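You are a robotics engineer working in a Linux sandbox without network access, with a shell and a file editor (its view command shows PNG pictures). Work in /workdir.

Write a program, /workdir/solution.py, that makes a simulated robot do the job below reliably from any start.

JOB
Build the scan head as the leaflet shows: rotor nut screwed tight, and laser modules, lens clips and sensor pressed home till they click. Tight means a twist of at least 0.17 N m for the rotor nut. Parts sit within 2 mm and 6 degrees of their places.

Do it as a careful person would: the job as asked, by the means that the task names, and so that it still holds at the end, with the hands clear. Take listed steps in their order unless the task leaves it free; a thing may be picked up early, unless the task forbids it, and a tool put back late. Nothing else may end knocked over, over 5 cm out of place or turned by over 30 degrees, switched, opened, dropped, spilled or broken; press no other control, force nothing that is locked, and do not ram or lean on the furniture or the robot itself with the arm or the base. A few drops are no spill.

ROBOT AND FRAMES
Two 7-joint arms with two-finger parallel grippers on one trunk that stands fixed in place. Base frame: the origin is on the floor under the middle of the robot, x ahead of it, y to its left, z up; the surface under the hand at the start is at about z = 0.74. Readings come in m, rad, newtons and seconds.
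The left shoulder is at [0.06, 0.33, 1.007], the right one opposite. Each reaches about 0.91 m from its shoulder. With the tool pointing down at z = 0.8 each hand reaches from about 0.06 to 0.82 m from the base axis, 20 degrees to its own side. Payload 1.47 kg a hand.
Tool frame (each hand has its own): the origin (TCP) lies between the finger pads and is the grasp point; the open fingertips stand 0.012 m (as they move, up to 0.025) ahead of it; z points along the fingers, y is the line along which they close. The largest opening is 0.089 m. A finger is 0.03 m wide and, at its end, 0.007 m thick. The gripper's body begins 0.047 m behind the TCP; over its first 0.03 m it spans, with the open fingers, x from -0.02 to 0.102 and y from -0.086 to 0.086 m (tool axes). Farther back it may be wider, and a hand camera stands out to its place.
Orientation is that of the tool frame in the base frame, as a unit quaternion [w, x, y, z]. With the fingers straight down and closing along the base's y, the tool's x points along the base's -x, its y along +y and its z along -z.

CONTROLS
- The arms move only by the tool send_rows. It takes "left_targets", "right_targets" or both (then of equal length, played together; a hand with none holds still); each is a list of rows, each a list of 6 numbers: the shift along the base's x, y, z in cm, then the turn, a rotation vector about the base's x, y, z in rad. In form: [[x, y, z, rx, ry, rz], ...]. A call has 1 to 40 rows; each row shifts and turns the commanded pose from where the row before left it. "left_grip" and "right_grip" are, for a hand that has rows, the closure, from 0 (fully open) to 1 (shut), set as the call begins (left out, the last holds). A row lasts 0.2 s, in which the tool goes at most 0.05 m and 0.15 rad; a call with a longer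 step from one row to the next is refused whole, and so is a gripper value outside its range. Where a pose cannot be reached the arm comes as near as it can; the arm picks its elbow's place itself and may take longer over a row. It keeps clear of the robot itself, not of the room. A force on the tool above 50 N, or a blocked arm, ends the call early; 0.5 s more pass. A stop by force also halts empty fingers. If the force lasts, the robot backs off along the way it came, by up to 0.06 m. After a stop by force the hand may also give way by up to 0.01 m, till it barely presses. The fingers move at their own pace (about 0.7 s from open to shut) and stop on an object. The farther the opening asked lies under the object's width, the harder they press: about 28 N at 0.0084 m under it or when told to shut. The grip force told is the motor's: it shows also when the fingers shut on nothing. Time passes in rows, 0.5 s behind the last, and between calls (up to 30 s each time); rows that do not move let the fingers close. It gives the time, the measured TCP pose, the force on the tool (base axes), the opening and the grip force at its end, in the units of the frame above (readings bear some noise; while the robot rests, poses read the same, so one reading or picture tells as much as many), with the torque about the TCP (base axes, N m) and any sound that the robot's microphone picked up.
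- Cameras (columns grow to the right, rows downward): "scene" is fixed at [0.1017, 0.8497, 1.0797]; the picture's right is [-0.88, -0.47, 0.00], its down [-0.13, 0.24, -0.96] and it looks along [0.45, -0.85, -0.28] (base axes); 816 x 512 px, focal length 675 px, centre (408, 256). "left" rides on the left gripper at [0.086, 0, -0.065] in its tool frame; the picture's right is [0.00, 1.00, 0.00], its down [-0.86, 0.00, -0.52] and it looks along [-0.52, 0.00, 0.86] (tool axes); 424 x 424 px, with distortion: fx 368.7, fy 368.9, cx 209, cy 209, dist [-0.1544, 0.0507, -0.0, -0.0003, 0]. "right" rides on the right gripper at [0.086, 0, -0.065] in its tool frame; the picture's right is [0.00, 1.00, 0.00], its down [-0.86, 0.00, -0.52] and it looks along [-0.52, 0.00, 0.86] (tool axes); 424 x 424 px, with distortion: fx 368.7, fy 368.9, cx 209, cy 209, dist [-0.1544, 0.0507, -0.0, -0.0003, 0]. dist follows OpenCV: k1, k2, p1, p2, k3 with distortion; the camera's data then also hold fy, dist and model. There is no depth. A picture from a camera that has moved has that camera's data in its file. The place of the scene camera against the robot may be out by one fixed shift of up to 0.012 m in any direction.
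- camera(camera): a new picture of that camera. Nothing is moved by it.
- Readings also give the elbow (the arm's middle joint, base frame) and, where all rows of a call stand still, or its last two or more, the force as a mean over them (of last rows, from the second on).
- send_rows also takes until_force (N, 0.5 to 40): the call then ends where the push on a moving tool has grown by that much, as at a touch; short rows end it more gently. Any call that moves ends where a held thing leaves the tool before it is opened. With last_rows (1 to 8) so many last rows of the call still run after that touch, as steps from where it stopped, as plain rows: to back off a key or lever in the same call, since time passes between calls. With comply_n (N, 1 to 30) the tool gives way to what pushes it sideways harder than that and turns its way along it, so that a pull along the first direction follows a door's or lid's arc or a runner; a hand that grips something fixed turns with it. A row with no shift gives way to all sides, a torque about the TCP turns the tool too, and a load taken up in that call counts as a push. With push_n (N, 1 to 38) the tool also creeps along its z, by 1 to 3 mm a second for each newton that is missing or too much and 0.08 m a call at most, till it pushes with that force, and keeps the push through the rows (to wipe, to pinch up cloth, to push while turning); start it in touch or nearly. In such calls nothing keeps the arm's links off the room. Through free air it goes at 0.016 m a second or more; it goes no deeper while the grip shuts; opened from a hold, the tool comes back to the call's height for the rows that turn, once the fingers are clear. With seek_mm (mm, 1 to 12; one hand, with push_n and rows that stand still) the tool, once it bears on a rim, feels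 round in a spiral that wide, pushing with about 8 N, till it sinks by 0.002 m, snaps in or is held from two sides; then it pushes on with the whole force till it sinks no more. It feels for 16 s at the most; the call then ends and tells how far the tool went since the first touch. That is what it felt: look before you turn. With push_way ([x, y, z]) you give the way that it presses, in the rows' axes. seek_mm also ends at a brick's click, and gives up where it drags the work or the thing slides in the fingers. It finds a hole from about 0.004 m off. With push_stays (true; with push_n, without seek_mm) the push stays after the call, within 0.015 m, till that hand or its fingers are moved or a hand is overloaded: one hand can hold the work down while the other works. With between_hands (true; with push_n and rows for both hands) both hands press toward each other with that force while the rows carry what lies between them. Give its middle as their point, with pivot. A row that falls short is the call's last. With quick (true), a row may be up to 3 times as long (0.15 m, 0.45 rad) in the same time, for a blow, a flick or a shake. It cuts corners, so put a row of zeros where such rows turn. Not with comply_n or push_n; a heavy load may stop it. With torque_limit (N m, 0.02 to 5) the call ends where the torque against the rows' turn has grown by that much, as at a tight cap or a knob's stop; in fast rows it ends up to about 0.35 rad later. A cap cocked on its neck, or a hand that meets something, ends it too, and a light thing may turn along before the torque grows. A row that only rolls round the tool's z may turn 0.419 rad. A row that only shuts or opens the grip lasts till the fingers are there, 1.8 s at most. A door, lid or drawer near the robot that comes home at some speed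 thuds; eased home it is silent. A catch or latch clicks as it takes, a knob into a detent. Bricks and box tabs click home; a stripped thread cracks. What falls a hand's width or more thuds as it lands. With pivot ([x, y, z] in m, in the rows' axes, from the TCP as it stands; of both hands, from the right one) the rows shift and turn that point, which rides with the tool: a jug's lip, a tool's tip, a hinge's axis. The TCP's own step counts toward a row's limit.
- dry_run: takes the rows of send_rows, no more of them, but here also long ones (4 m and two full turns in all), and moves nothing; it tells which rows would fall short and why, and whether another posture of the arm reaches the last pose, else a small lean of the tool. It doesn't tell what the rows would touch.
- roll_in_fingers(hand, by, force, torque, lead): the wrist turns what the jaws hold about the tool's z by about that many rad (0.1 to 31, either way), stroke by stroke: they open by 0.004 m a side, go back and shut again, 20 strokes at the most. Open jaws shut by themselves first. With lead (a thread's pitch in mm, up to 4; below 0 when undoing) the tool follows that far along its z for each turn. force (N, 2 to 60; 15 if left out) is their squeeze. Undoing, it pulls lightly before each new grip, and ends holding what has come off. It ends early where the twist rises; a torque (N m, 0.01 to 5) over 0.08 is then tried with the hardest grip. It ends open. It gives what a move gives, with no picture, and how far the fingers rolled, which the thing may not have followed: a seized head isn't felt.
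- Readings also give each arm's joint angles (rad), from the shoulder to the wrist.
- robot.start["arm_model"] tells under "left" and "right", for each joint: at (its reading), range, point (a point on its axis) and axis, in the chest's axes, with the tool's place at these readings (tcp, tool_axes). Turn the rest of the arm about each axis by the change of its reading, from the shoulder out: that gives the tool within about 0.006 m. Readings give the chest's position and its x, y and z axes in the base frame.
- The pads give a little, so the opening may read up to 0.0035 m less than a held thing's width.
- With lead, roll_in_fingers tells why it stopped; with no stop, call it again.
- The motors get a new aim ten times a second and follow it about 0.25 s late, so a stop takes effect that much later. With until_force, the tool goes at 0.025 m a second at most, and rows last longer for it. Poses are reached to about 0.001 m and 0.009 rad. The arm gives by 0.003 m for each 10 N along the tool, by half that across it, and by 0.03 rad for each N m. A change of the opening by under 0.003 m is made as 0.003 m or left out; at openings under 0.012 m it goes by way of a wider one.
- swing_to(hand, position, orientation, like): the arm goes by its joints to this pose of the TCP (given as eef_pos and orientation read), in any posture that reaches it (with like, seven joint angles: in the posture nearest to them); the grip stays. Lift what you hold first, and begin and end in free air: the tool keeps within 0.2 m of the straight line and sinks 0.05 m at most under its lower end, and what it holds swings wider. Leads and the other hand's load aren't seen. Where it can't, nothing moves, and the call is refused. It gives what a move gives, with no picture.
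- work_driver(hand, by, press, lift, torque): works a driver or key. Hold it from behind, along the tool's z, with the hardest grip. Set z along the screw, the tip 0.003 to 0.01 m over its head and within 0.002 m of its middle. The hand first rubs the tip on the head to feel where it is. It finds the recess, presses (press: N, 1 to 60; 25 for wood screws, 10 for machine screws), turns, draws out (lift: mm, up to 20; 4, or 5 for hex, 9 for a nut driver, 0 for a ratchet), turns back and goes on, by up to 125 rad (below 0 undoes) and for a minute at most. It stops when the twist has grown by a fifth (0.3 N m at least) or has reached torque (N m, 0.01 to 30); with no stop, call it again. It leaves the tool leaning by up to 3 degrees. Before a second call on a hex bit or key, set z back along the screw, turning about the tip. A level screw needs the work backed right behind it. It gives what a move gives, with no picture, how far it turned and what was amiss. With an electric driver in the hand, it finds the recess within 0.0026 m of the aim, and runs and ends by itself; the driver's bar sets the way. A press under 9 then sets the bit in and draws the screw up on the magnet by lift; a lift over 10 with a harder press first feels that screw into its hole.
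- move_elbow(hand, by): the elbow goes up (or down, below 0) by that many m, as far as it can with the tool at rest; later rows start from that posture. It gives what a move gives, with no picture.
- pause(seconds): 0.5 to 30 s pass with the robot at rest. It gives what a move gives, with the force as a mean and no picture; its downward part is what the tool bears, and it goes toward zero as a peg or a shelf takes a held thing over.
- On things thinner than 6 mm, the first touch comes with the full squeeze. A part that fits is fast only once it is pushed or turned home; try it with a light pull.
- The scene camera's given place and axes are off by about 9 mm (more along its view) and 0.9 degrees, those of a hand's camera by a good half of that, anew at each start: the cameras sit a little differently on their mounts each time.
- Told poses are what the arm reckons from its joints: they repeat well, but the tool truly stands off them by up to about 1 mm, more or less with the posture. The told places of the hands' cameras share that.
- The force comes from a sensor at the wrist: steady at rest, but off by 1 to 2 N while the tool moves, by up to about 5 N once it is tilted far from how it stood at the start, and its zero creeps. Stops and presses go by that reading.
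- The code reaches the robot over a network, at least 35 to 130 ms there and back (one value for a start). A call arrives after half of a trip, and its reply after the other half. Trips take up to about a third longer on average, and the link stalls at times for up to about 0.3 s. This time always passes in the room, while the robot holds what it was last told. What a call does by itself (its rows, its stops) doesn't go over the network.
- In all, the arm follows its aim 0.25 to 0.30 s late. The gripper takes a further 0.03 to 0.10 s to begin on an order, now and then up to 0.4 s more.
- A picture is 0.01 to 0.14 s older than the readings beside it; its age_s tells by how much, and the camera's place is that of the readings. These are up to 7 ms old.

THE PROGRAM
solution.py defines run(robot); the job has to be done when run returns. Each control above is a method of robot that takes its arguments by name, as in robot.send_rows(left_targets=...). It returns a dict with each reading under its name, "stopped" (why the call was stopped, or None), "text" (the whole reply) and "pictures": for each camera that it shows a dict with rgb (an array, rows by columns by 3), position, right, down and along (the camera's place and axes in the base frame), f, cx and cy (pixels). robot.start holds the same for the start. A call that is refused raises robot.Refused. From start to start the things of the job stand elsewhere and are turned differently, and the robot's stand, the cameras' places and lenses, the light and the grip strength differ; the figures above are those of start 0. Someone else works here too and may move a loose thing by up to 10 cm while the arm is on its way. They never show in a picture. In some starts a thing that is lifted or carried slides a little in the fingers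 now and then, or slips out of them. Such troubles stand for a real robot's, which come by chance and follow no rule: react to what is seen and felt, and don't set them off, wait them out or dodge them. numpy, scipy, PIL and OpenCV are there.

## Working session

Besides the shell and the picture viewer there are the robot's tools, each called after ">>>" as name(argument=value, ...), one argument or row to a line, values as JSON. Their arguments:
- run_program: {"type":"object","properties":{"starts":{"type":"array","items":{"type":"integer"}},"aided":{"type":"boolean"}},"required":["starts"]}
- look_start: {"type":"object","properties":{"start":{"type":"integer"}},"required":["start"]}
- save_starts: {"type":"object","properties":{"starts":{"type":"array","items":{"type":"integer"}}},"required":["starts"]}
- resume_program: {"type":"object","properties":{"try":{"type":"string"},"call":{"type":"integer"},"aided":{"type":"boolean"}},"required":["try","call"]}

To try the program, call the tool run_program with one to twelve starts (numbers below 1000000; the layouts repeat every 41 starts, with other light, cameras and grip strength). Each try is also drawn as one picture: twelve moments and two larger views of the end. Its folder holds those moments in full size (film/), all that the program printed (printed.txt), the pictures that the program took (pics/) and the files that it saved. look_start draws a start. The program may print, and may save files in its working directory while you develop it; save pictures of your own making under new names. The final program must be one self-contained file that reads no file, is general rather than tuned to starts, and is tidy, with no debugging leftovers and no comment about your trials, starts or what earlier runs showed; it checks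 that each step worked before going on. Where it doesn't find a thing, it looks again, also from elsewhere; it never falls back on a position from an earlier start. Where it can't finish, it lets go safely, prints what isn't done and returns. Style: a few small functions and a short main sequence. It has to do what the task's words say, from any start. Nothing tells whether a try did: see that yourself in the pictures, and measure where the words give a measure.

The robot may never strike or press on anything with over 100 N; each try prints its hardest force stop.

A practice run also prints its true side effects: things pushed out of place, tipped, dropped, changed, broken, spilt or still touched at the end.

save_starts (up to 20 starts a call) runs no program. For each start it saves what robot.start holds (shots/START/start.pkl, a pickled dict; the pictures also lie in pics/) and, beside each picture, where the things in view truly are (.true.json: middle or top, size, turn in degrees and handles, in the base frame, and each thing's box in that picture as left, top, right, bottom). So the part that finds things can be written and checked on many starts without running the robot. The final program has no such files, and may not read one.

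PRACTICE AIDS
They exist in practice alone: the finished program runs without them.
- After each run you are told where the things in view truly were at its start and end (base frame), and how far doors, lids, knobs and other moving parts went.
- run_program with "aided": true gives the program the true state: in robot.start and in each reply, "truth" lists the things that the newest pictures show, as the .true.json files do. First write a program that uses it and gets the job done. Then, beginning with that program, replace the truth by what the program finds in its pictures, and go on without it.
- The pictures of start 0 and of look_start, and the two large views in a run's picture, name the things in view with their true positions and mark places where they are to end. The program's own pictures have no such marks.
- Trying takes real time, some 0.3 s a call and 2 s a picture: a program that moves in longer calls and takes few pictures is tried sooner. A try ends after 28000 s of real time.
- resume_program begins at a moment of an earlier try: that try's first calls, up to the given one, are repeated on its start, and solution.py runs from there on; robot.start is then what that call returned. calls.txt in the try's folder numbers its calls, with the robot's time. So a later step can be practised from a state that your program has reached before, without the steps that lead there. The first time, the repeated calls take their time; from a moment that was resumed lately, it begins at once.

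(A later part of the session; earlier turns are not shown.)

```bash
cd /workdir/dev; cat src/i_acts.py
```

```text
# ---------------------------------------------------------------- handling parts

NUT_PITCH, NUT_THREAD, NUT_TWIST = 1.0, 6.5 * MM, 0.24  # mm a turn; how far it is screwed down; N m


def backed(tool, distance):
    """The tool's pose as far up from this one as it gets between the part's faces."""
    return pose(distance * unit(Z - tool[:3, 1] * tool[2, 1])) @ tool


def draw_back(arm, hold):
    arm.grip(hold.width + 2 * hold.gap)
    arm.move(backed(arm.aim, 0.04))


def pick(arm, bench, part, hold):
    """Takes a part, after a last look at it."""
    kind = part.kind
    arm.grip(hold.width + 2 * hold.gap)
    travel(arm, bench, backed(part.T @ hold.G, 0.035))
    found = fit(kind.model, part.T, [arm.look()], bench.scene(part), RESTING, (8, 5, 3, 2))
    doubted, part.place, part.perched = part.perched, None, True  # in doubt, till it is in the hand
    if found.share > 0.45:
        part.T = found.T
    elif found.expected > 10 and not doubted:
        raise Trouble(f"a {kind.name} doesn't lie as it seemed to")
    goal = part.T @ hold.G
    if arm.move(backed(goal, 0.028), goal, until_force=5):  # the fingertips may have met the bench, and given way
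        arm.move(backed(goal, 1.5 * MM), until_force=5)
    if norm(offset(arm.tool, goal)[:3]) < 3.5 * MM:
        arm.grip(0)
    if abs(arm.width - hold.width) > 2.5 * MM:
        arm.barred.append(arm.reading("joint angles"))
        draw_back(arm, hold)
        raise Trouble(f"the fingers missed a {kind.name}")
    T, part.perched = inv(arm.tool) @ part.T, False
    arm.load = Load(part, hold, pose([T[0, 3], inv(hold.G)[1, 3], T[2, 3]], hold.G[:3, :3].T))


def bring_in(arm, bench):
    """Takes the held part away from the bench's edges, just clear of the top, as far as the way is free."""
    part, start = arm.load.part, raised(arm.aim, 6 * MM)
    shifts = (np.insert(disc(0.11, 16), 2, 0, axis=1)[:, None] * np.linspace(0, 1, 12)[:, None]).reshape(-1, 3)
    tools = np.array([pose(shift) @ start for shift in shifts])
    _, wrists, good = arm.postures(tools)
    good &= headroom(arm, bench.relief(part), tools, wrists) > 2 * MM
    risks = exposure(apply(inv(bench.plate), part.middle + shifts)) + 0.2 * norm(shifts, axis=1)
    gains = (risks[0] - risks) * good.reshape(16, 12).cumprod(1).ravel()
    if gains.max() > 0.012:
        check(arm.move(start, tools[gains.argmax()], until_force=8))


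def let_go(arm):
    load, arm.load = arm.load, None
    load.part.T = arm.tool @ load.T
    draw_back(arm, load.hold)


def lower(arm, goal, start, force):
    """Lowers the held part to a pose till it bears; returns how far above that pose it is."""
    path = [raised(goal, height) @ inv(arm.load.T) for height in np.arange(start, -0.0025, -0.002)]
    arm.move(*path, until_force=force)
    return above(arm, goal)


def above(arm, goal):
    if arm.width < arm.load.hold.width - 3 * MM:
        raise Trouble(f"a {arm.load.part.kind.name} has slipped out")
    return offset(arm.tool @ arm.load.T, goal)[2]


def set_down(arm, bench, goal):
    """Leaves the held part on the bench."""
    part = arm.load.part
    travel(arm, bench, raised(goal, 0.03) @ inv(arm.load.T))
    height = lower(arm, goal, 0.016, 3)
    if height > 2.5 * MM:  # a jolt of the arm can feel like a touch
        height = lower(arm, goal, height, 3)
    if height > 0.011:
        bench.notice(arm.look(), part)
        raise Trouble("something is in the way on the bench")
    let_go(arm)
    part.T = raised(part.T, -height)


def line_up(arm, bench, place):
    """Brings the held part over its place. Returns the place as the camera sees it from there."""
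    part = arm.load.part
    travel(arm, bench, raised(place, (part.kind.entry + 9) * MM) @ inv(arm.load.T))
    view = arm.look()
    others = bench.scene(part)[1:] + [(part.kind.model, view.tool @ arm.load.T)]
    return plate_seen([view], bench, others) @ inv(bench.plate) @ place


def screw(arm):
    """Turns the nut down till the wrist feels that it is tight; takes it off again if it doesn't get there."""
    start = arm.tool
    for _ in range(4):
        stopped = arm.call("roll_in_fingers", hand=arm.side, by=22, force=25, torque=NUT_TWIST, lead=NUT_PITCH)
        arm.aim = arm.tool
        if "torque asked" in (stopped or "") and offset(start, arm.tool)[2] > 0.4 * NUT_THREAD:
            return
    for _ in range(3):
        if arm.width > arm.load.hold.width + 3 * MM:
            arm.call("roll_in_fingers", hand=arm.side, by=-31, force=40, lead=-NUT_PITCH)
            arm.aim = arm.tool
    raise Trouble("the rotor nut did not get tight")


def sink(arm, kind, rest):
    """Lowers the held part into its place by feel, and presses it till it clicks if it is to."""
    arm.heard = ""
    if lower(arm, rest, (kind.entry + 4) * MM - NUT_THREAD * (kind is NUT), 4) > 1.5 * MM or kind.clicks:
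        arm.move(arm.aim, push_n=18 if kind.clicks else 8, seek_mm=3)
    if kind.clicks and "snap" not in arm.heard and above(arm, rest) < 6 * MM:
        arm.move(*[arm.aim] * 8, push_n=30)
    if "snap" not in arm.heard and (above(arm, rest) > 4.5 * MM or kind.clicks):
        raise Trouble(f"a {kind.name} did not go in")


def put_in(arm, bench, place, number):
    """Puts the held part into its place by sight and feel, lets go and checks it."""
    part, kind = arm.load.part, arm.load.part.kind
    seen = line_up(arm, bench, place)
    sink(arm, kind, raised(seen, NUT_THREAD * (kind is NUT)))
    if kind is NUT:
        screw(arm)
    let_go(arm)
    part.T, part.place = place, number
    if not (kind.clicks or kind is NUT or sits_right(part, [arm.look()], bench, seen)):
        review([arm, arm.other], bench, [part])


def recover(arm, bench):
    """Leaves the hand empty after a step that went wrong, and finds what has slipped out of it."""
    part, bench.upset = arm.load.part, True
    for seed in range(4):
        part.T = arm.tool @ arm.load.T
        arm.grip(0)
        if arm.width < 2 * MM:
            let_go(arm)
            bench.lose(part)
            bench.jolted = [near for near in bench.near(bench.lost, 0.09) if near.kind in UNFASTENED]
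            return hunt([arm, arm.other], bench, part.kind, bench.lost, 0.09)
        goal = spare_spot(arm, bench, part, arm.load.hold, seed)
        if goal is not None:
            with suppress(Trouble):
                return set_down(arm, bench, goal)
    arm.move(raised(arm.aim, BENCH_Z - part.middle[2]), until_force=3)
    let_go(arm)
    part.perched = True
```

```bash
cd /workdir/dev; cat src/a_base.py src/d_arm.py src/h_travel.py
```

```text
"""Builds the scan head: mirrors, collimators, lasers, rotor, long lens, clips and sensor.

Every part is found by fitting its shape to the hand cameras' pictures, stood upright if it
lies, lined up with its place by sight, and put in by feel. Poses are 4 x 4 matrices in the
base frame, in m; shapes are drawn in mm.
"""
from contextlib import suppress
from dataclasses import dataclass
from functools import cache
from itertools import combinations, product

import cv2
import numpy as np
from numpy.linalg import inv, norm
from scipy.optimize import least_squares
from scipy.spatial.distance import cdist
from scipy.spatial.transform import Rotation

MM = 0.001
X, Y, Z = np.eye(3)


class Trouble(Exception):
    """A step did not work out."""


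class Lost(Exception):
    """The job can't be finished."""


class NoWay(Trouble):
    """The arm can't get there."""


# ---------------------------------------------------------------- geometry

def rot(vector):
    return Rotation.from_rotvec(vector).as_matrix()


def rotvec(matrix):
    return Rotation.from_matrix(matrix).as_rotvec()


def pose(position=(0, 0, 0), rotation=np.eye(3)):
    T = np.eye(4)
    T[:3, :3], T[:3, 3] = rotation, position
    return T


def spin(degrees):
    return pose(rotation=rot(Z * np.radians(degrees)))


def raised(T, height):
    return pose(Z * height) @ T


def apply(T, points):
    return points @ T[:3, :3].T + T[:3, 3]


def unit(v):
    return v / np.maximum(norm(v, axis=-1, keepdims=True), 1e-12)


def nudged(T, twist):
    """T shifted and turned about its own origin, both in the outer frame's axes."""
    return pose(T[:3, 3] + twist[:3], rot(twist[3:]) @ T[:3, :3])


def offset(A, B):
    """The twist that nudges B into A."""
    return np.r_[A[:3, 3] - B[:3, 3], rotvec(A[:3, :3] @ B[:3, :3].T)]


def align(a, b):
    """The least turn that takes the direction a to b."""
    axis = np.cross(a, b)
    return rot((unit(axis) if norm(axis) > 1e-9 else X) * np.arctan2(norm(axis), a @ b))


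DOWN = np.diag([-1.0, 1.0, -1.0])
MOUNT = pose([0.086, 0, -0.065], rot(-Y * 0.5446) @ rot(Z * np.pi / 2))



# ---------------------------------------------------------------- arms

OPEN = 0.0888
LEEWAY = (0.14, 0.14, 0.14, 0.06, 0.14, 0.14, 0.14)  # rad that each joint keeps off its limits


class Arm:
    """One arm: its readings, its kinematics and its plain moves."""

    def __init__(self, robot, side):
        self.robot, self.side, self.reply = robot, side, robot.start
        model = robot.start["arm_model"][side]
        chest = pose(robot.start["chest position"], np.array(robot.start["chest axes"]).T)
        self.zero, self.limits = np.array(model["at"]), np.array(model["range"])
        self.pivots, self.axes = apply(chest, np.array(model["point"])), np.array(model["axis"]) @ chest[:3, :3].T
        self.end = chest @ pose(model["tcp"], np.array(model["tool_axes"]).T)
        self.shoulder, self.aim, self.correction = self.pivots[0], self.tool, np.eye(4)
        self.other, self.load, self.parked, self.barred, self.heard = None, None, False, [], ""

    def reading(self, name):
        return np.array(self.reply[f"{self.side}_{name}"])

    @property
    def tool(self):
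        turn = Rotation.from_quat(np.roll(self.reading("orientation"), -1))
        return pose(self.reading("eef_pos"), turn.as_matrix())

    @property
    def width(self):
        return float(self.reading("width"))

    def chain(self, joints):
        """For rows of joint angles: the tool's poses, and the joints' places and axes."""
        turns = rot((self.axes * (joints - self.zero)[..., None]).reshape(-1, 3)).reshape(-1, 7, 3, 3)
        T, pivots, axes = np.tile(np.eye(4), (len(joints), 1, 1)), [], []
        for i, (pivot, axis) in enumerate(zip(self.pivots, self.axes)):
            pivots.append(T[:, :3, :3] @ pivot + T[:, :3, 3])
            axes.append(T[:, :3, :3] @ axis)
            T[:, :3, :3] = T[:, :3, :3] @ turns[:, i]
            T[:, :3, 3] = pivots[-1] - T[:, :3, :3] @ pivot
        return T @ self.end, np.stack(pivots, 1), np.stack(axes, 1)

    def postures(self, goals):
        """An elbow-up posture for each tool pose, the wrist's place in it, and whether it is a good one."""
        out = goals[:, :3, 3] - 0.2 * goals[:, :3, 2] - self.shoulder
        joints = np.tile([0, 0.3, 0, 1.6, 0, 1.2, 0], (len(goals), 1))
        joints[:, 0] = np.arctan2(out[:, 1], out[:, 0]) * self.axes[0, 2]
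        roll = self.chain(joints)[0].transpose(0, 2, 1)[:, :3, :3] @ goals[:, :3, :3]
        joints[:, 6] = -np.arctan2(roll[:, 1, 0] - roll[:, 0, 1], roll[:, 0, 0] + roll[:, 1, 1])
        for _ in range(10):
            tools, pivots, axes = self.chain(joints)
            turn = rotvec(goals[:, :3, :3] @ tools[:, :3, :3].transpose(0, 2, 1))
            error = np.c_[goals[:, :3, 3] - tools[:, :3, 3], 0.2 * turn]
            effect = np.concatenate([np.cross(axes, tools[:, None, :3, 3] - pivots), 0.2 * axes], 2)
            effect[:, 2] = 0  # the upper arm doesn't roll
            step = (effect @ np.linalg.solve(effect.transpose(0, 2, 1) @ effect + 1e-4 * np.eye(6), error[..., None]))[..., 0]
            joints += step / np.maximum(1, abs(step).max(1, keepdims=True) / 0.7)
        joints[:, 6] = (joints[:, 6] + np.pi) % (2 * np.pi) - np.pi
        wrist = pivots[:, 5]
        good = (norm(error, axis=1) < MM) & (norm(wrist - self.shoulder, axis=1) < 0.64) & (wrist[:, 0] > 0.14)
        good &= (np.minimum(joints - self.limits[:, 0], self.limits[:, 1] - joints) > LEEWAY).all(1)
        for barred in self.barred:
            good &= abs(joints - barred).max(1) > 0.2
        return joints, wrist, good & (joints[:, 5] > 0.25) & (joints[:, 0] < 1.4)

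    def call(self, control, **arguments):
        """Uses a control of the robot. Returns why it was stopped, if it was."""
        try:
            self.reply = getattr(self.robot, control)(**arguments)
        except self.robot.Refused as refusal:
            raise NoWay(refusal)
        self.heard += self.reply.get("heard", "")
        return self.reply["stopped"]

    def move(self, *path, **options):
        """Goes straight from pose to pose."""
        rows, scale = [], np.repeat([100, 1], 3)
        for T in path:
            way = offset(T, self.aim)
            for left in range(int(max(norm(way[:3]) / 0.04, norm(way[3:]) / 0.1)) + 1, 0, -1):
                row = offset(T, self.aim) * scale / left
                rows.append(np.r_[row[:3].round(2), row[3:].round(3)])
                self.aim = nudged(self.aim, rows[-1] / scale)
        stopped = self.call("send_rows", **{f"{self.side}_targets": np.array(rows).tolist()}, **options)
        if stopped or "push_n" in options:
            self.aim = self.tool
        return stopped

    def grip(self, width):
        self.move(self.aim, **{f"{self.side}_grip": float(np.clip(1 - width / OPEN, 0, 1))})

    def swing(self, goal, joints):
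        stopped = self.call("swing_to", hand=self.side, position=goal[:3, 3].tolist(), like=joints.tolist(),
                            orientation=np.roll(Rotation.from_matrix(goal[:3, :3]).as_quat(), 1).tolist())
        self.aim = self.tool if stopped else goal
        return stopped

    def look(self):
        picture = self.robot.camera(camera=self.side)["pictures"][self.side]
        return View(picture, self.width, self.correction, self.side)


# ---------------------------------------------------------------- getting about

STRIDE = np.array([0.9, 0.9, 0.9, 0.9, 0.9, 0.9, 3])  # rad a joint in one swing


@dataclass
class Load:
    part: Part
    hold: Hold
    T: np.ndarray  # the part's pose in the tool frame


def bulk(arm):
    """Points all over the hand and what it holds, in the tool frame."""
    held = [apply(arm.load.T, arm.load.part.kind.outline[::4])] if arm.load else []
    return np.vstack([*hand_points(round(arm.width, 3), 0), *held])


def headroom(arm, relief, tools, wrists):
    return np.minimum(relief.room(moved(tools, bulk(arm)), 0.012), relief.room(wrists[:, None], 0.06) - 0.06)


def route(arm, relief, goal, height):
    """The lowest free way from over the tool to over the goal: its two ends, and postures along it."""
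    ends, drawn_in = np.array([arm.aim, goal]), np.array([0, -0.4, 0, 1.2, 0, 1.5, 0])
    lowest = moved(ends, bulk(arm))[..., 2].min(1)
    for detour, level in product((False, True), BENCH_Z + np.arange(height, 0.3, 0.02)):
        tops = np.array([raised(T, rise * (rise > 0.008)) for T, rise in zip(ends, level - lowest)])
        (first, last), _, good = arm.postures(tops)
        if np.allclose(tops[0], arm.aim):
            first = arm.reading("joint angles")
        stops = [first, *[drawn_in + q * (1, 0, 0, 0, 0, 0, 1) for q in (first, last) if detour], last]
        path = np.vstack([np.linspace(a, b, 16 * int(max(abs(b - a) / STRIDE) + 1) + 1)[1:] for a, b in zip(stops, stops[1:])])
        tools, pivots, _ = arm.chain(path)
        if (good[1] and pivots[:, 5, 0].min() > 0.1 and headroom(arm, relief, tools, pivots[:, 5]).min() > 0.014
                and moved(tools, bulk(arm))[..., 2].min() > BENCH_Z + height - 0.012):
            return tops, path[15::16]
    raise NoWay("there is no free way")


def check(stopped):
    if stopped:
        raise Trouble(f"a move was stopped: {stopped}")


def travel(arm, bench, goal, parking=False):
    """Takes the tool up, across and down to a pose, with the other arm out of the way."""
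    if not parking:
        park(arm.other, bench)
    arm.parked, relief = False, bench.relief(arm.load and arm.load.part)
    for height in (0.05, 0.09, 0.15):
        with suppress(NoWay):
            (start, end), postures = route(arm, relief, goal, height)
            if not np.allclose(start, arm.aim):
                check(arm.move(start))
            for T, joints in zip([*arm.chain(postures)[0][:-1], end], postures):
                check(arm.swing(T, joints))
            return np.allclose(end, goal) or check(arm.move(goal, until_force=8))
    arm.barred.append(arm.postures(goal[None])[0][0])
    raise NoWay("there is no free way")


def park(arm, bench):
    if not arm.parked:
        side = np.sign(arm.shoulder[1])
        travel(arm, bench, pose([0.27, 0.58 * side, 1.05], rot(Z * -0.9 * side) @ DOWN), parking=True)
        arm.parked = True


def look_at(arms, bench, spot, distance, pitches=(0, 0.25, 0.5), yaws=range(0, 360, 15)):
    """A picture of a spot from the handiest side that gives a free view; None if there is none."""
    turns = np.array([rot(Z * np.radians(yaw)) @ rot(Y * pitch) @ DOWN for pitch in pitches for yaw in yaws])
    tools = np.array([pose(spot - R @ (MOUNT[:3, 3] + distance * MOUNT[:3, 2]), R) for R in turns])
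    relief, options = bench.relief(), []
    sight_lines = spot + (moved(tools, MOUNT[None, :3, 3]) - spot) * np.linspace(0.2, 0.6, 12)[:, None]
    costs = np.repeat(np.arange(len(pitches)), len(yaws)) + 3 * (relief.room(sight_lines, 0.012) < 0.012)
    for arm in arms:
        joints, wrists, good = arm.postures(tools)
        good &= headroom(arm, relief, tools, wrists) > 0.025
        effort = 0.3 * abs(joints - arm.reading("joint angles")).max(1) + 3 * norm(spot - arm.shoulder)
        options += [(cost, arm, T) for cost, T in zip((costs + effort)[good], tools[good])]
    for _, arm, T in sorted(options, key=lambda option: option[0])[:40:8]:
        try:
            travel(arm, bench, T)
            return arm.look()
        except Trouble:
            continue


# ---------------------------------------------------------------- looking round

ROUGHLY, FROM_AFAR = spread(10, 10, 1, 1), (20, 12, 7, 4, 2, 2)


def first_sight(arms):
    """The plate's rough pose, from where the hands start, high over the bench, or else from round there."""
    views = []
    for shift in (0 * Y, 0.12 * Y, -0.24 * Y, 0.12 * Y - 0.1 * X):
        for arm in arms:
            check(arm.move(pose(shift) @ arm.aim))
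            views.append(arm.look())
        plate = find_plate(views)
        if any(fit(BASE_PLATE, plate, [view], [], ROUGHLY, FROM_AFAR).evidence > 10 for view in views):
            return plate
    raise Lost("the base plate was not found")


def calibrate(arm, bench):
    """Finds the camera's true seat on the hand, and the plate, from pictures of the plate from all sides."""
    spot, sightings = apply(bench.plate, np.array([-0.05 * np.sign(arm.shoulder[1]), -0.02, 0])), []
    for count, pitch in enumerate((0.5, -0.1, 0.2, -0.1, 0.2, 0.5, -0.1, 0.2)):
        view = look_at([arm], bench, spot, 0.22, (pitch, pitch / 2), np.arange(-30, 31, 15) + 90 * count)
        found = view and fit(BASE_PLATE, bench.plate, [view], [], ROUGHLY, FROM_AFAR)
        if found and found.share > 0.7:
            sightings.append((view, found))
            arm.correction, bench.plate = calibrated(sightings, bench.plate)
        if len(sightings) == 4:
            return
    if len(sightings) < 2:
        raise Lost("the base plate was not seen clearly")


def survey(arms, bench):
    """Calibrates both cameras, and finds the leaflet and the loose parts."""
    views = []
    for arm, side in zip(arms, (-1, 1)):
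        calibrate(arm, bench)
        for x, y in ((0.03, -0.08), (0.03, 0.19), (0.3, 0.17), (0.3, -0.07)):
            views.append(look_at([arm], bench, apply(bench.plate, np.array([side * x, y, 0])), 0.34, (0.5, 0.3)))
    bench.leaflets = [find_leaflet([view for view in views[1::4] + views[2::4] if view], bench.plate)]
    for view in filter(None, views):
        bench.notice(view)
    for kind in KINDS:
        if bench.surplus(kind) < 0:
            search(arms, bench, kind)


def plate_seen(views, bench, others):
    """The plate's pose as the pictures of one hand show it."""
    found = fit(BASE_PLATE, bench.plate, views, others, spread(2, 1, 0.3, 0.3), (8, 5, 3, 2))
    return found.T if found.share > 0.45 else bench.plate


def all_round(arms, bench, spot):
    """Pictures of a spot from four sides, their poses put right by the plate that they show."""
    views = [look_at(arms, bench, spot, 0.25, (0.25, 0.1, 0.45), range(yaw - 30, yaw + 31, 15)) for yaw in (0, 90, 180, 270)]
    for own in filter(None, ([view for view in views if view and view.side == arm.side] for arm in arms)):
        shift = bench.plate @ inv(plate_seen(own, bench, bench.scene()[1:]))
        for view in own:
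            view.T = shift @ view.T
    return list(filter(None, views))


def hunt(arms, bench, kind, spot, reach):
    """Notes and returns a part that lies anyhow within reach of a spot, on the plate too; None if there is none."""
    spot = np.r_[spot[:2], BENCH_Z + 0.028]
    views = all_round(arms, bench, spot)
    for found in fallen_poses(views, kind, spot, reach, bench.scene(), bench.furniture()) if len(views) > 1 else []:
        flat = kind.settled(found.T)
        part = Part(kind, found.T, perched=True) if flat is None else Part(kind, flat)
        if found.evidence > 4 and bench.admits(part):
            bench.parts.append(part)
            return part


def sits_right(part, views, bench, place):
    found = fit(part.kind.model, place, views, bench.scene(part), spread(2, 2, 6, 3), (6, 4, 3, 2, 2))
    shift = apply(found.T, part.kind.middle) - apply(place, part.kind.middle)
    return found.evidence >= 0 and norm(shift) < 1.8 * MM and norm(offset(found.T, place)[3:]) < np.radians(4.5)


def review(arms, bench, parts):
    """Looks whether parts sit right in their places; those that don't are to be taken out again."""
    views = parts and all_round(arms, bench, np.mean([part.middle for part in parts], 0))
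    for part in parts:
        if views and not sits_right(part, views, bench, part.T):
            part.place, part.perched = None, True


def inspect(arms, bench, part):
    """Settles from close by what a loose part is and how it lies, from more sides if in doubt; None if it is gone."""
    if part.perched:
        bench.lose(part)
        part = hunt(arms, bench, part.kind, part.middle, 0.025)
        if not part or part.perched:
            return part
    top = np.degrees(np.arctan2(part.T[1, 2], part.T[0, 2]))  # one that lies tells most from the side of its top
    ranked, views, others = [], [], bench.scene(part)
    for turns, distance in (([180], 0.19), ([0], 0.19), ([90, 270], 0.21), ([45, 135, 225, 315], 0.28)):
        view = look_at(arms, bench, part.middle, distance, (0, 0.2, 0.45), top + np.add.outer(turns, range(-40, 41, 20)).ravel())
        if not view:
            continue
        views.append(view)
        ranked = distinct([weighed(guess, view, others) for guess in ranked], 4 * MM, 4)
        for kinds, enough in (([part.kind], 1.7), ([k for k in KINDS if k.colour == part.kind.colour], 3)):
            if not ranked or ranked[0].evidence < enough:
                noted = weighed(Guess(part.kind, part.T, 0), view, others)
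                ranked = distinct([noted, *guesses(view, part.middle, kinds, others, True)], 4 * MM, 4)
        lead = [guess.evidence for guess in ranked] + [0]
        if lead[0] > max(lead[1] + 0.9, 1.7) or (lead[0] < 0.5 and len(views) > 1):
            break
    there = bool(ranked) and ranked[0].evidence > 1.7 and bench.covers(apply(ranked[0].T, ranked[0].kind.middle))
    if there:
        part.kind, part.T = ranked[0].kind, ranked[0].T
        bench.parts = [p for p in bench.parts if p is part or p.place is not None or not p.clashes(part)]
    else:
        bench.lose(part)
    for view in views[-1:]:
        bench.notice(view, part)
    return part if there else None


def search(arms, bench, kind):
    """Looks for a missing part: among those of which there are too many, then outward from where one was lost."""
    spots = apply(bench.plate, np.array(list(product(np.linspace(-0.38, 0.38, 5), (-0.13, 0.02, 0.17, 0.3), [-0.014]))))
    spots = [np.r_[bench.lost[:2], BENCH_Z], *sorted(spots, key=lambda spot: norm(spot - bench.lost))]
    for part in bench.loose():
        if part in bench.parts and bench.surplus(part.kind) > 0 > bench.surplus(kind):
            inspect(arms, bench, part)
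    for pitches, yaws in (((0.4, 0.2), range(0, 360, 15)), ((0, 0.2), range(30, 151, 15)), ((0, 0.2), range(210, 331, 15))):
        for count, spot in enumerate(spots):
            if bench.surplus(kind) >= 0:
                return
            view = look_at(arms, bench, spot, 0.29, pitches, yaws)
            if view:
                bench.notice(view)
            if bench.upset and bench.surplus(kind) < 0 and count < 12:
                hunt(arms, bench, kind, spot, 0.1)
        bench.upset = True
```

```bash
cd /workdir/dev; cat src/f_world.py src/g_plan.py src/e_find.py
```

```text
# ---------------------------------------------------------------- what is where

@dataclass(eq=False)
class Part:
    kind: Kind
    T: np.ndarray
    place: int = None      # which of its kind's places it has been put in
    perched: bool = False  # whether it may lie askew, or on something

    @property
    def middle(self):
        return apply(self.T, self.kind.middle)

    def clashes(self, other):
        return self.kind.holds_point(self.T, other.middle) or other.kind.holds_point(other.T, self.middle)


class Bench:
    """The plate, the leaflet and the parts, as last seen."""

    def __init__(self, plate):
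        self.plate, self.parts = plate, []
        self.lost = plate[:3, 3]               # where a part last went missing
        self.upset, self.jolted = False, []    # whether any may have fallen; those in place that it may have hit
        self.leaflets = [plate @ seat(x, 200) for x in (-130, 130)]  # anywhere here, till it has been seen

    def scene(self, without=None):
        return [(BASE_PLATE, self.plate)] + [(p.kind.model, p.T) for p in self.parts if p is not without]

    def furniture(self):
        return [(FURNITURE, self.plate)] + [(LEAFLET, T) for T in self.leaflets]

    def relief(self, without=None):
        return Relief(self.scene(without) + self.furniture())

    def loose(self, kind=None):
        return [p for p in self.parts if p.place is None and kind in (None, p.kind)]

    def surplus(self, kind):
        return sum(p.kind is kind for p in self.parts) - len(kind.seats)

    def free(self, kind):
        """The numbers of a kind's places that are still empty."""
        return [i for i in range(len(kind.seats)) if not any(p.kind is kind and p.place == i for p in self.parts)]

    def due(self):
        """The kinds of the parts that are still to go in, in their order."""
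        return [kind for kind in KINDS for _ in self.free(kind)]

    def near(self, spot, distance):
        return [p for p in self.parts if norm((p.middle - spot)[:2]) < distance]

    def covers(self, spot):
        """Whether a spot is over the bench, rather than past its front edge or among the work beside this."""
        x, y, _ = apply(inv(self.plate), spot)
        if x < -0.4:  # the next table
            return y > -0.28 and x > (-0.445 if -0.05 < y < 0.18 else -0.53)
        return y > -0.2 and x < 0.5

    def admits(self, part, old=None):
        """Whether a part can be where it seems to be."""
        return (self.covers(part.middle) and apply(part.T, part.kind.body)[:, 2].min() > BENCH_Z - 5 * MM
                and not any(part.clashes(other) for other in self.parts if other is not old))

    def notice(self, view, without=None):
        """Brings the loose parts up to date with a picture, and adds those that are new in it."""
        for part in self.loose():
            if part is not without and not part.perched and view.shows(apply(part.T, part.kind.body), view.open).all():
                found = fit(part.kind.model, part.T, [view], self.scene(part), RESTING, (4, 3, 2))
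                if found.expected > 20 and found.share < 0.4:
                    self.identify(view, part.middle, part.kind.colour, part)
        for spot, colour in blots(view, self.scene() + self.furniture()):
            if self.covers(spot) and not self.near(spot, 0.022):
                self.identify(view, spot, colour)

    def identify(self, view, spot, colour, old=None):
        """Notes the part that a picture shows at a spot, in place of the old note."""
        kinds = [kind for kind in KINDS if kind.colour == colour]
        for guess in guesses(view, spot, kinds, self.scene(old), self.upset)[:1]:
            part = Part(guess.kind, guess.T)
            if view.shows(apply(part.T, part.kind.body), view.open).all() and guess.evidence > 1.7 and self.admits(part, old):
                self.parts = [p for p in self.parts if p is not old] + [part]

    def lose(self, part):
        self.parts.remove(part)
        self.lost = part.middle


class Relief:
    """How high things stand over each spot of the bench."""
    CORNER, STEP, SHAPE = np.array([0, -0.9]), 1.5 * MM, (1200, 800)

    def __init__(self, scene):
        self.maps = {0: np.full(self.SHAPE, BENCH_Z, np.float32)}
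        hulls = [apply(T, corners) for model, T in scene for corners in model.hulls]
        for corners in sorted(hulls, key=lambda corners: corners[:, 2].max()):
            cv2.fillConvexPoly(self.maps[0], cv2.convexHull(self.cells(corners)), corners[:, 2].max())

    def cells(self, points):
        return ((points[..., :2] - self.CORNER) / self.STEP + 0.5).astype(np.int32)

    def room(self, points, margin):
        """The least height of each set of points over whatever stands within the margin of them."""
        if margin not in self.maps:
            size = 2 * round(margin / self.STEP) + 1
            shape = cv2.MORPH_ELLIPSE if size < 20 else cv2.MORPH_RECT
            self.maps[margin] = cv2.dilate(self.maps[0], cv2.getStructuringElement(shape, (size, size)))
        u, v = np.moveaxis(self.cells(points), -1, 0)
        under = self.maps[margin][v.clip(0, self.SHAPE[0] - 1), u.clip(0, self.SHAPE[1] - 1)]
        return (points[..., 2] - under).min(-1)


# ---------------------------------------------------------------- choosing holds

@dataclass(eq=False)
class Hold:
    G: np.ndarray  # the tool's pose in the part's frame
    width: float
    cost: float
    fitting: bool = False
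    gap: float = 5 * MM  # between an open finger and the part


@cache
def hand_points(width, gap):
    """Points all over the fingers, from shut on this width to open, and over the rest of the hand."""
    def filled(pieces, spacing):
        points = []
        for rings, _ in pieces:
            low, high = rings.min((0, 1)), rings.max((0, 1))
            grid = np.array(list(product(*map(np.linspace, low, high, ((high - low) / spacing + 2).astype(int)))))
            points.append(grid[((grid == low) | (grid == high)).any(1)])
        return np.vstack(points)

    fingers, rest = hand_pieces(width, gap)
    return filled(fingers, 8 * MM), filled(rest, 22 * MM)


SHIFTS = np.mgrid[-18:19, -24:25].reshape(2, -1).T  # mm of the fingertips from the part's middle: aside, ahead


def hold_grid(kind, y, z):
    """For these tool axes and each of the shifts: the tool's pose, the fingertips' place, and how deep they hold."""
    x, points = np.cross(y, z), kind.outline
    low, high = (points @ y).min(), (points @ y).max()
    tips = kind.middle + y * ((low + high) / 2 - kind.middle @ y) + SHIFTS @ [x, z] * MM
    depths = np.min([np.minimum((tips @ z)[:, None] - MM - face @ z, 15 * MM - abs((tips @ x)[:, None] - face @ x)).max(1)
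                     for face in (points[points @ y < low + 0.6 * MM], points[points @ y > high - 0.6 * MM])], 0)
    tools = np.tile(pose(rotation=np.array([x, y, z]).T), (len(tips), 1, 1))
    tools[:, :3, 3] = tips - z * fingertip(high - low)
    return tools, tips, depths, round(high - low, 4)


def best_hold(kind, y, z, ups, margin, fitting=False):
    """The deepest hold with these tool axes that keeps the fingers so many mm off the bench, for each way up."""
    tools, tips, depths, width = hold_grid(kind, y, z)
    worth = depths - abs(SHIFTS[:, 0]) * 0.2 * MM - SHIFTS[:, 1] * 0.01 * MM
    for up in ups:
        worth[tips @ up - 16 * MM * abs(np.cross(y, z) @ up) < (kind.body @ up).min() + margin * MM] = -1
    best = worth.argmax()
    return Hold(tools[best].copy(), width, 0.6 - 40 * depths[best], fitting) if worth[best] > 2 * MM else None


@cache
def holds(kind):
    """The ways to take a part: to fit it, to carry it as it rests, and to turn it to another rest."""
    found = []
    for number, line in enumerate(kind.grips):
        for y, quarter, degrees in product((line, -line), range(4), (-25, -12, 0, 12, 25, 45)):
            z = rot(y * np.radians(90 * quarter + degrees)) @ (X if abs(y[2]) > 0.5 else -Z)
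            ups = [up for up in kind.rests + kind.falls if up @ z < -0.4 and abs(up @ y) < 0.1]
            if number < kind.fitting and z[2] < -0.999:
                found.append(best_hold(kind, y, z, [Z], kind.bare, True))
            else:
                found += [best_hold(kind, y, z, [up], 2) for up in ups]
            found += [best_hold(kind, y, z, pair, 1.5) for pair in combinations(ups, 2)]
    return list({(hold.G.round(5).tobytes(), hold.fitting): hold for hold in found if hold}.values())


def moved(poses, points):
    return points @ poses[:, :3, :3].transpose(0, 2, 1) + poses[:, None, :3, 3]


def hold_costs(arms, options, poses, relief, slant=0.15):
    """For each pose of a part, each arm and each hold: how awkward it is; infinite if it can't be done."""
    costs, tried = np.full((len(poses), len(arms), len(options)), np.inf), []
    for h, hold in enumerate(options):
        tools, (fingers, hand) = poses @ hold.G, hand_points(hold.width, hold.gap)
        which = np.flatnonzero((tools[:, 2, 2] < -0.35) & (abs(tools[:, 2, 1]) < slant))
        which = which[relief.room(moved(tools[which], fingers), 1.5 * MM) > 0.3 * MM]
        which = which[relief.room(moved(tools[which], hand), 9 * MM) > 3 * MM]
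        tight = relief.room(moved(tools[which], fingers), 4.5 * MM) < 0
        tried += [(p, h, tools[p], hold.cost + 0.7 * t + 0.6 * np.arccos(-tools[p, 2, 2].clip(-1))) for p, t in zip(which, tight)]
    if tried:
        p, h, tools, cost = map(np.array, zip(*tried))
        for a, arm in enumerate(arms):
            joints, wrists, good = arm.postures(tools)
            stretch = norm(wrists - arm.shoulder, axis=1)
            good &= (relief.room(wrists[:, None], 0.06) > 0.06) & (stretch < 0.633) & (abs(joints[:, 6]) < 2.85)
            cramped = 8 * np.maximum(0.26 - stretch, 0) + 5 * np.maximum(joints[:, 0] - 1.2, 0)
            costs[p[good], a, h[good]] = (cost + cramped + 4 * np.maximum(stretch - 0.55, 0))[good]
    return costs


def exposure(spots):
    """How far spots in the plate's frame lie out toward the bench's edges, where a part that slips may be lost."""
    return np.maximum(-0.07 - spots[..., 1], 0) + np.maximum(abs(spots[..., 0]) - 0.27, 0)


def spare_poses(kind, ups, plate, relief, seed):
    """Poses in which a part could be left on the bench, and the risk of each: it may be near
    other things or the bench's edge, or stand on an edge of its own and tip over."""
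    chance = np.random.default_rng(seed)
    spots = chance.uniform((-0.34, -0.155, -0.012), (0.32, 0.2, -0.012), (4000, 1, 3))
    rim = np.insert(np.vstack([disc(kind.radius + 0.008, 12), disc(0.012, 5)]), 2, 0, axis=1)
    spots = spots[relief.room(apply(plate, spots + rim), 9 * MM) > 0][:300]
    poses = np.array([kind.resting(ups[chance.integers(len(ups))], x, y, chance.uniform(0, 360))
                      for x, y, _ in apply(plate, spots[:, 0])])
    tippy = (moved(poses, kind.body)[..., 2] < BENCH_Z + 0.01 * MM).sum(1) < 3
    return poses, 0.6 * (relief.room(apply(plate, spots), 0.06) < 0) + 12 * exposure(spots[:, 0]) + 4 * tippy


@dataclass
class Step:
    arm: Arm
    part: Part
    hold: Hold
    goal: np.ndarray  # where the part is to go
    place: int        # which of its places that is; None for a spot on the bench


def next_step(arms, bench, part):
    """The first move of the easiest way to bring a part into a free place; None if there is no way."""
    kind, relief = part.kind, bench.relief(part)
    places = [(i, bench.plate @ kind.seats[i] @ spin(360 * k / kind.folds))
              for i in bench.free(kind) for k in range(kind.folds)]
    numbers, goals = map(list, zip(*places))
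    here = hold_costs(arms, holds(kind), part.T[None], relief)[0]
    there = hold_costs(arms, holds(kind), np.array(goals), relief) + [0 if h.fitting else np.inf for h in holds(kind)]
    for seed in range(3):
        if np.isfinite(here + there).any() or np.isinf(here).all():
            break
        spare, risks = spare_poses(kind, [Z] * 3 + kind.rests + kind.falls, bench.plate, relief, seed)
        costs = hold_costs(arms, holds(kind), spare, relief)
        detour = 1.5 + risks + norm(spare[:, :2, 3] - goals[0][:2, 3], axis=1)
        onward = there.min(0)
        for _ in range(4):
            stop = costs + ((costs + onward).min((1, 2)) + detour)[:, None, None]
            onward = np.minimum(onward, stop.min(0))
        numbers, goals, there = numbers + [None] * len(spare), goals + list(spare), np.vstack([there, stop])
    total = here + there + 3 * norm(np.array(goals)[:, :2, 3] - part.middle[:2], axis=1)[:, None, None]
    g, a, h = np.unravel_index(total.argmin(), total.shape)
    return Step(arms[a], part, holds(kind)[h], goals[g], numbers[g]) if np.isfinite(total.min()) else None


@cache
def odd_holds(kind):
    """Many more holds, shallow and off-centre ones too, for a part that leans or is hemmed in."""
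    found = []
    for line, side, degrees in product(kind.grips + [Y] * (kind is LASER), (1, -1), range(0, 360, 15)):
        y, poor = side * line, kind is LASER and line is Y  # its emitter gives a poor hold
        z = rot(y * np.radians(degrees)) @ (X if abs(y[2]) > 0.5 else -Z)
        tools, _, depths, width = hold_grid(kind, y, z)
        for aside, deep in product((-12, -6, 0, 6, 12), (3, 5, 8, 12)):
            which = np.flatnonzero((SHIFTS[:, 0] == aside) & (depths > deep * MM))
            if len(which):
                found.append(Hold(tools[which[0]].copy(), width, 1.5 - deep / 8 + abs(aside) / 20 + poor, gap=3 * MM))
    return found


def askew(part, hold, degrees):
    """A hold that is turned off the faces of a resting part, so that the fingers square it up as they shut."""
    G = inv(part.T) @ pose(part.middle) @ spin(degrees) @ pose(-part.middle) @ part.T @ hold.G
    half = abs(apply(inv(G), part.kind.body)[:, 1]).max()
    return Hold(G, hold.width, hold.cost + abs(degrees) / 15, gap=round(half - hold.width / 2 + 3 * MM, 3))


def spare_spot(arm, bench, part, hold, seed):
    """A handy pose nearby on the bench to leave a part in with this hold, flat if that can be; None if there is none."""
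    kind, up, y, relief = part.kind, part.T[2, :3], hold.G[:3, 1], bench.relief(part)
    flat = sorted((face for face in [*kind.rests, *kind.falls, -X, -Y, -Z] if face @ up > 0.7 and abs(face @ y) < 0.1),
                  key=lambda face: -face @ up)
    for face in flat[:1] + [unit(up - y * (up @ y))]:
        spare, risks = spare_poses(kind, [face], bench.plate, relief, seed)
        costs = hold_costs([arm], [hold], spare, relief)[:, 0, 0] + 2 * risks + 5 * norm(spare[:, :3, 3] - part.middle, axis=1)
        costs += 30 * np.maximum(norm(spare[:, :2, 3] - arm.shoulder[:2], axis=1) - 0.58, 0)
        if np.isfinite(costs.min()):
            return spare[costs.argmin()]


def way_out(arms, bench, part):
    """A move that takes a part to an open spot by whatever hold there is; None if there is none."""
    turns = () if part.perched else (-35, -18, 18, 35)
    options = odd_holds(part.kind) + [askew(part, hold, degrees) for hold in holds(part.kind) for degrees in turns]
    costs = hold_costs(arms, options, part.T[None], bench.relief(part), 0.7)[0]
    fingertips = np.array([apply(part.T @ hold.G, hand_points(hold.width, hold.gap)[0])[:, 2].min() for hold in options])
    costs += 3 * (fingertips < apply(part.T, part.kind.body)[:, 2].min() + MM)  # it couldn't be set down so
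    for a, h in np.transpose(np.unravel_index(costs.argsort(None)[:12], costs.shape)):
        goal = spare_spot(arms[a], bench, part, options[h], h) if np.isfinite(costs[a, h]) else None
        if goal is not None:
            return Step(arms[a], part, options[h], goal, None)


# ---------------------------------------------------------------- telling parts apart

CELL = 3 * MM
GRID = np.stack(np.meshgrid(np.arange(0.1, 1.1, CELL), np.arange(-0.85, 0.75, CELL), BENCH_Z, indexing="ij"), -1)[:, :, 0]


def contrast(rgb, bench):
    return np.log((rgb + 25) / (bench + 25))


def morph(image, how, across, along):
    return cv2.morphologyEx(image, how, np.ones((int(along / CELL) | 1, int(across / CELL) | 1), np.uint8))


def find_plate(views):
    """The plate's rough pose, by matching its picture from above."""
    def pattern(green, shown):
        logs = np.log(green + 20) * shown
        return np.float32(logs - shown * cv2.GaussianBlur(logs, (0, 0), 5) / (cv2.GaussianBlur(shown, (0, 0), 5) + 1e-3))

    span, top = np.arange(-70, 71) * CELL, GRID + Z * PLATE_THICKNESS
    seen = sum(pattern(sample(v.rgb, v.project(top))[..., 1], 1.0 * v.shows(top, v.open)) for v in views)
    rays = unit(np.stack(np.meshgrid(span, span, -5, indexing="ij"), -1).reshape(-1, 3))
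    green = cast(5 * Z, rays, [(BASE_PLATE, np.eye(4))])[1][:, 1].reshape(len(span), -1)
    drawn, tries = pattern(cv2.GaussianBlur(green, (0, 0), 0.7), np.ones_like(green)), []
    for degrees in np.arange(-120.0, -59, 2):
        turned = cv2.warpAffine(drawn, cv2.getRotationMatrix2D((70, 70), degrees, 1), drawn.shape)
        scores = cv2.filter2D(seen, -1, turned, borderType=cv2.BORDER_CONSTANT)
        tries.append((scores.max(), pose(top.reshape(-1, 3)[scores.argmax()]) @ spin(degrees)))
    return max(tries, key=lambda t: t[0])[1]


def find_leaflet(views, plate):
    """The pose of the leaflet's stand behind the plate: where a pale sheet is paler than its surround."""
    slope = np.array([0, 0.5, 0.866])
    inside, outside = (np.array(
        [X * x + slope * gap for gap in gaps for x in np.linspace(-0.2, 0.2, 15)]
        + [X * side * (0.21 - gap) + slope * up for gap in gaps for side in (-1, 1) for up in np.linspace(0.02, 0.2, 8)])
        for gaps in ((0.006, 0.012), (-0.004, -0.010)))
    poses = np.array([plate @ seat(x, y, 0, degrees) for x in range(-132, 133, 6)
                      for y in range(220, 300, 4) for degrees in range(-16, 17, 2)])
    scores = 0
    for view in views:
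        pale = np.clip(contrast(view.rgb, view.bench)[..., 1] / 0.4, 0, 1).astype(np.float32)
        a, b = ((poses[:, :3, :3] @ (points - Z * 0.011).T + poses[:, :3, 3:]).transpose(0, 2, 1)
                for points in (inside, outside))
        shown = view.shows(a, view.open) & view.shows(b, view.open)
        scores += ((sample(pale, view.project(a)) - sample(pale, view.project(b))) * shown).sum(1)
    return poses[scores.argmax()]


def blots(view, scene):
    """Spots on the bench that show whole and that nothing in the scene explains, each with its colour, the largest first."""
    shown, inside = (view.shows(GRID, cv2.erode(mask, np.ones((size, size), np.uint8)))
                     for mask, size in ((view.clear_of(scene), 7), (view.open, 13)))
    red, green, blue = np.moveaxis(contrast(sample(view.rgb, view.project(GRID)), view.bench), -1, 0) * shown
    bare = cv2.blur(1.0 * shown * (abs(green) < 0.35), (31, 31)) / (cv2.blur(1.0 * shown, (31, 31)) + 0.05)
    found, gloss = [], np.maximum(blue - np.maximum(green, 0), 0) / 2
    for material, image, least in ((WHITE, green, 0.25), (RED, red - green + gloss, 0.45), (BLACK, -red, 0.38)):
        lines = np.maximum(morph(image, cv2.MORPH_OPEN, 0, 0.13), morph(image, cv2.MORPH_OPEN, 0.13, 0))  # tape, seams
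        mask = morph(np.uint8((image - lines.clip(0) > least) & (bare > 0.4)), cv2.MORPH_CLOSE, 0.008, 0.008)
        _, labels, stats, _ = cv2.connectedComponentsWithStats(mask)
        fatness = cv2.GaussianBlur(np.float32(mask), (0, 0), 3)
        for label in set(np.flatnonzero((stats[:, 4] > 7) & (stats[:, 4] < 600))) - set(labels[~inside]):
            own = fatness * (labels == label)
            fattest, middle = GRID[own > 0.7 * own.max()].mean(0), GRID[labels == label].mean(0)
            for spot in [fattest, middle][:1 + (norm(middle - fattest) > 0.01)]:
                ray = view.eye - spot
                found.append((stats[label, 4], spot + ray / ray[2] * 0.014, material))
    return [blot[1:] for blot in sorted(found, key=lambda blot: -blot[0])]


RESTING = spread(4, 0.6, 0.4, 12)


def square(reach, step):
    span = step * np.arange(-round(reach / step), round(reach / step) + 1)
    return np.stack(np.meshgrid(span, span, 0), -1)[:, :, 0]


def sliding(view, model, T, shifts, heed=None):
    """How well a picture bears out a model's edges, for each shift of its pose; heed weights the pixels."""
    points, across, hue, shiny = view.edges(model, T, [])
    if len(points) < 5:
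        return np.zeros(shifts.shape[:-1], np.float32)
    pixels = view.sweep(apply(T, points), shifts.reshape(-1, 3))
    ways = np.float32(unit(across @ T[:3, :3].T @ view.T[:3, :2])[:, :, None] * hue[:, None]).reshape(-1, 6)
    rises = np.einsum("psw,pw->ps", sample(view.slopes(norm(T[:3, 3] - view.eye)), pixels, cv2.INTER_NEAREST), ways)
    scores = np.clip(np.where(shiny, abs(rises), rises), -0.5, 1) - 0.4
    if heed is not None:
        scores = (scores + 0.1) * sample(heed, pixels, cv2.INTER_NEAREST)
    return scores.sum(0).reshape(shifts.shape[:-1])


@dataclass
class Guess:
    kind: Kind
    T: np.ndarray
    evidence: float


def best_shift(kind, T, shifts, scores):
    return Guess(kind, pose(shifts.reshape(-1, 3)[scores.argmax()]) @ T, scores.max())


def distinct(guesses, within, most):
    """The best guesses that differ from each other."""
    kept = []
    for guess in sorted(guesses, key=lambda guess: -guess.evidence):
        if len(kept) < most and not any(g.kind is guess.kind and g.kind.alike(g.T, guess.T, within) for g in kept):
            kept.append(guess)
    return kept


def weighed(guess, view, others):
    """A guess at a resting part, fitted to one more picture, with what that adds to the evidence."""
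    reach = round(3.6 * MM * view.f / norm(view.eye - guess.T[:3, 3]))
    found = fit(guess.kind.model, guess.T, [view], others, RESTING, (reach, reach / 2 + 1, 2, 2))
    return Guess(guess.kind, found.T, guess.evidence + found.evidence)


def guesses(view, spot, kinds, others, fallen):
    """What may rest on the bench at a spot, the likeliest first."""
    shifts = square(0.016, 1.8 * MM)
    rough = [best_shift(kind, T, shifts, sliding(view, kind.coarse, T, shifts))
             for kind in kinds for T in kind.lies(*spot[:2], fallen)]
    least = max(0.4 * max(guess.evidence for guess in rough), 1)
    rough = distinct([guess for guess in rough if guess.evidence > least], 6 * MM, 10)
    priors = [Guess(g.kind, g.T, -0.6 * (max(g.kind.rests @ g.T[2, :3]) < 0.9)) for g in rough]
    return distinct([weighed(guess, view, others) for guess in priors], 4 * MM, 4)


def unexplained(view, scene, furniture):
    """1 for the pixels clear of the furniture and of all edges of the scene, 0 for the others."""
    free = np.float32(view.clear_of(furniture))
    for model, T in scene:
        u, v = np.clip(view.project(apply(T, model.points)) + 0.5, 0, view.SIZE - 1).astype(int).T
        free[v, u] = 0
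    return cv2.erode(free, np.ones((5, 5), np.uint8))


def fallen_poses(views, kind, spot, reach, scene, furniture):
    """Fits of a part that lies anyhow and on anything near a spot, from pictures of several sides; the best first."""
    step = max(reach / 36, 1.5 * MM)
    level = square(reach, step)
    shifts = level + np.arange(-0.022, 0.039, 0.004)[:, None, None, None] * Z
    prepared, rough = [], []
    for view in views:  # a shift up or down shows as a level one does
        rays = spot + shifts - view.eye
        same = (view.eye - spot + rays * (spot - view.eye)[2] / rays[..., 2:] - level[0, 0]) / step
        prepared.append((view, unexplained(view, scene, furniture), same[..., :2].reshape(len(shifts), -1, 2)))
    for T in kind.lies(*spot[:2], True):
        T = pose(spot - apply(T, kind.middle)) @ T
        scores = sum(sample(sliding(view, kind.coarse, T, level, heed), same) for view, heed, same in prepared)
        rough.append(best_shift(kind, T, shifts, scores))
    fits = [fit(kind.model, guess.T, views, scene, spread(5, 5, 12, 12), (8, 6, 4, 3, 2, 2, 2))
            for guess in distinct(rough, 6 * MM, 16)]
    return sorted(fits, key=lambda found: -found.evidence)
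```

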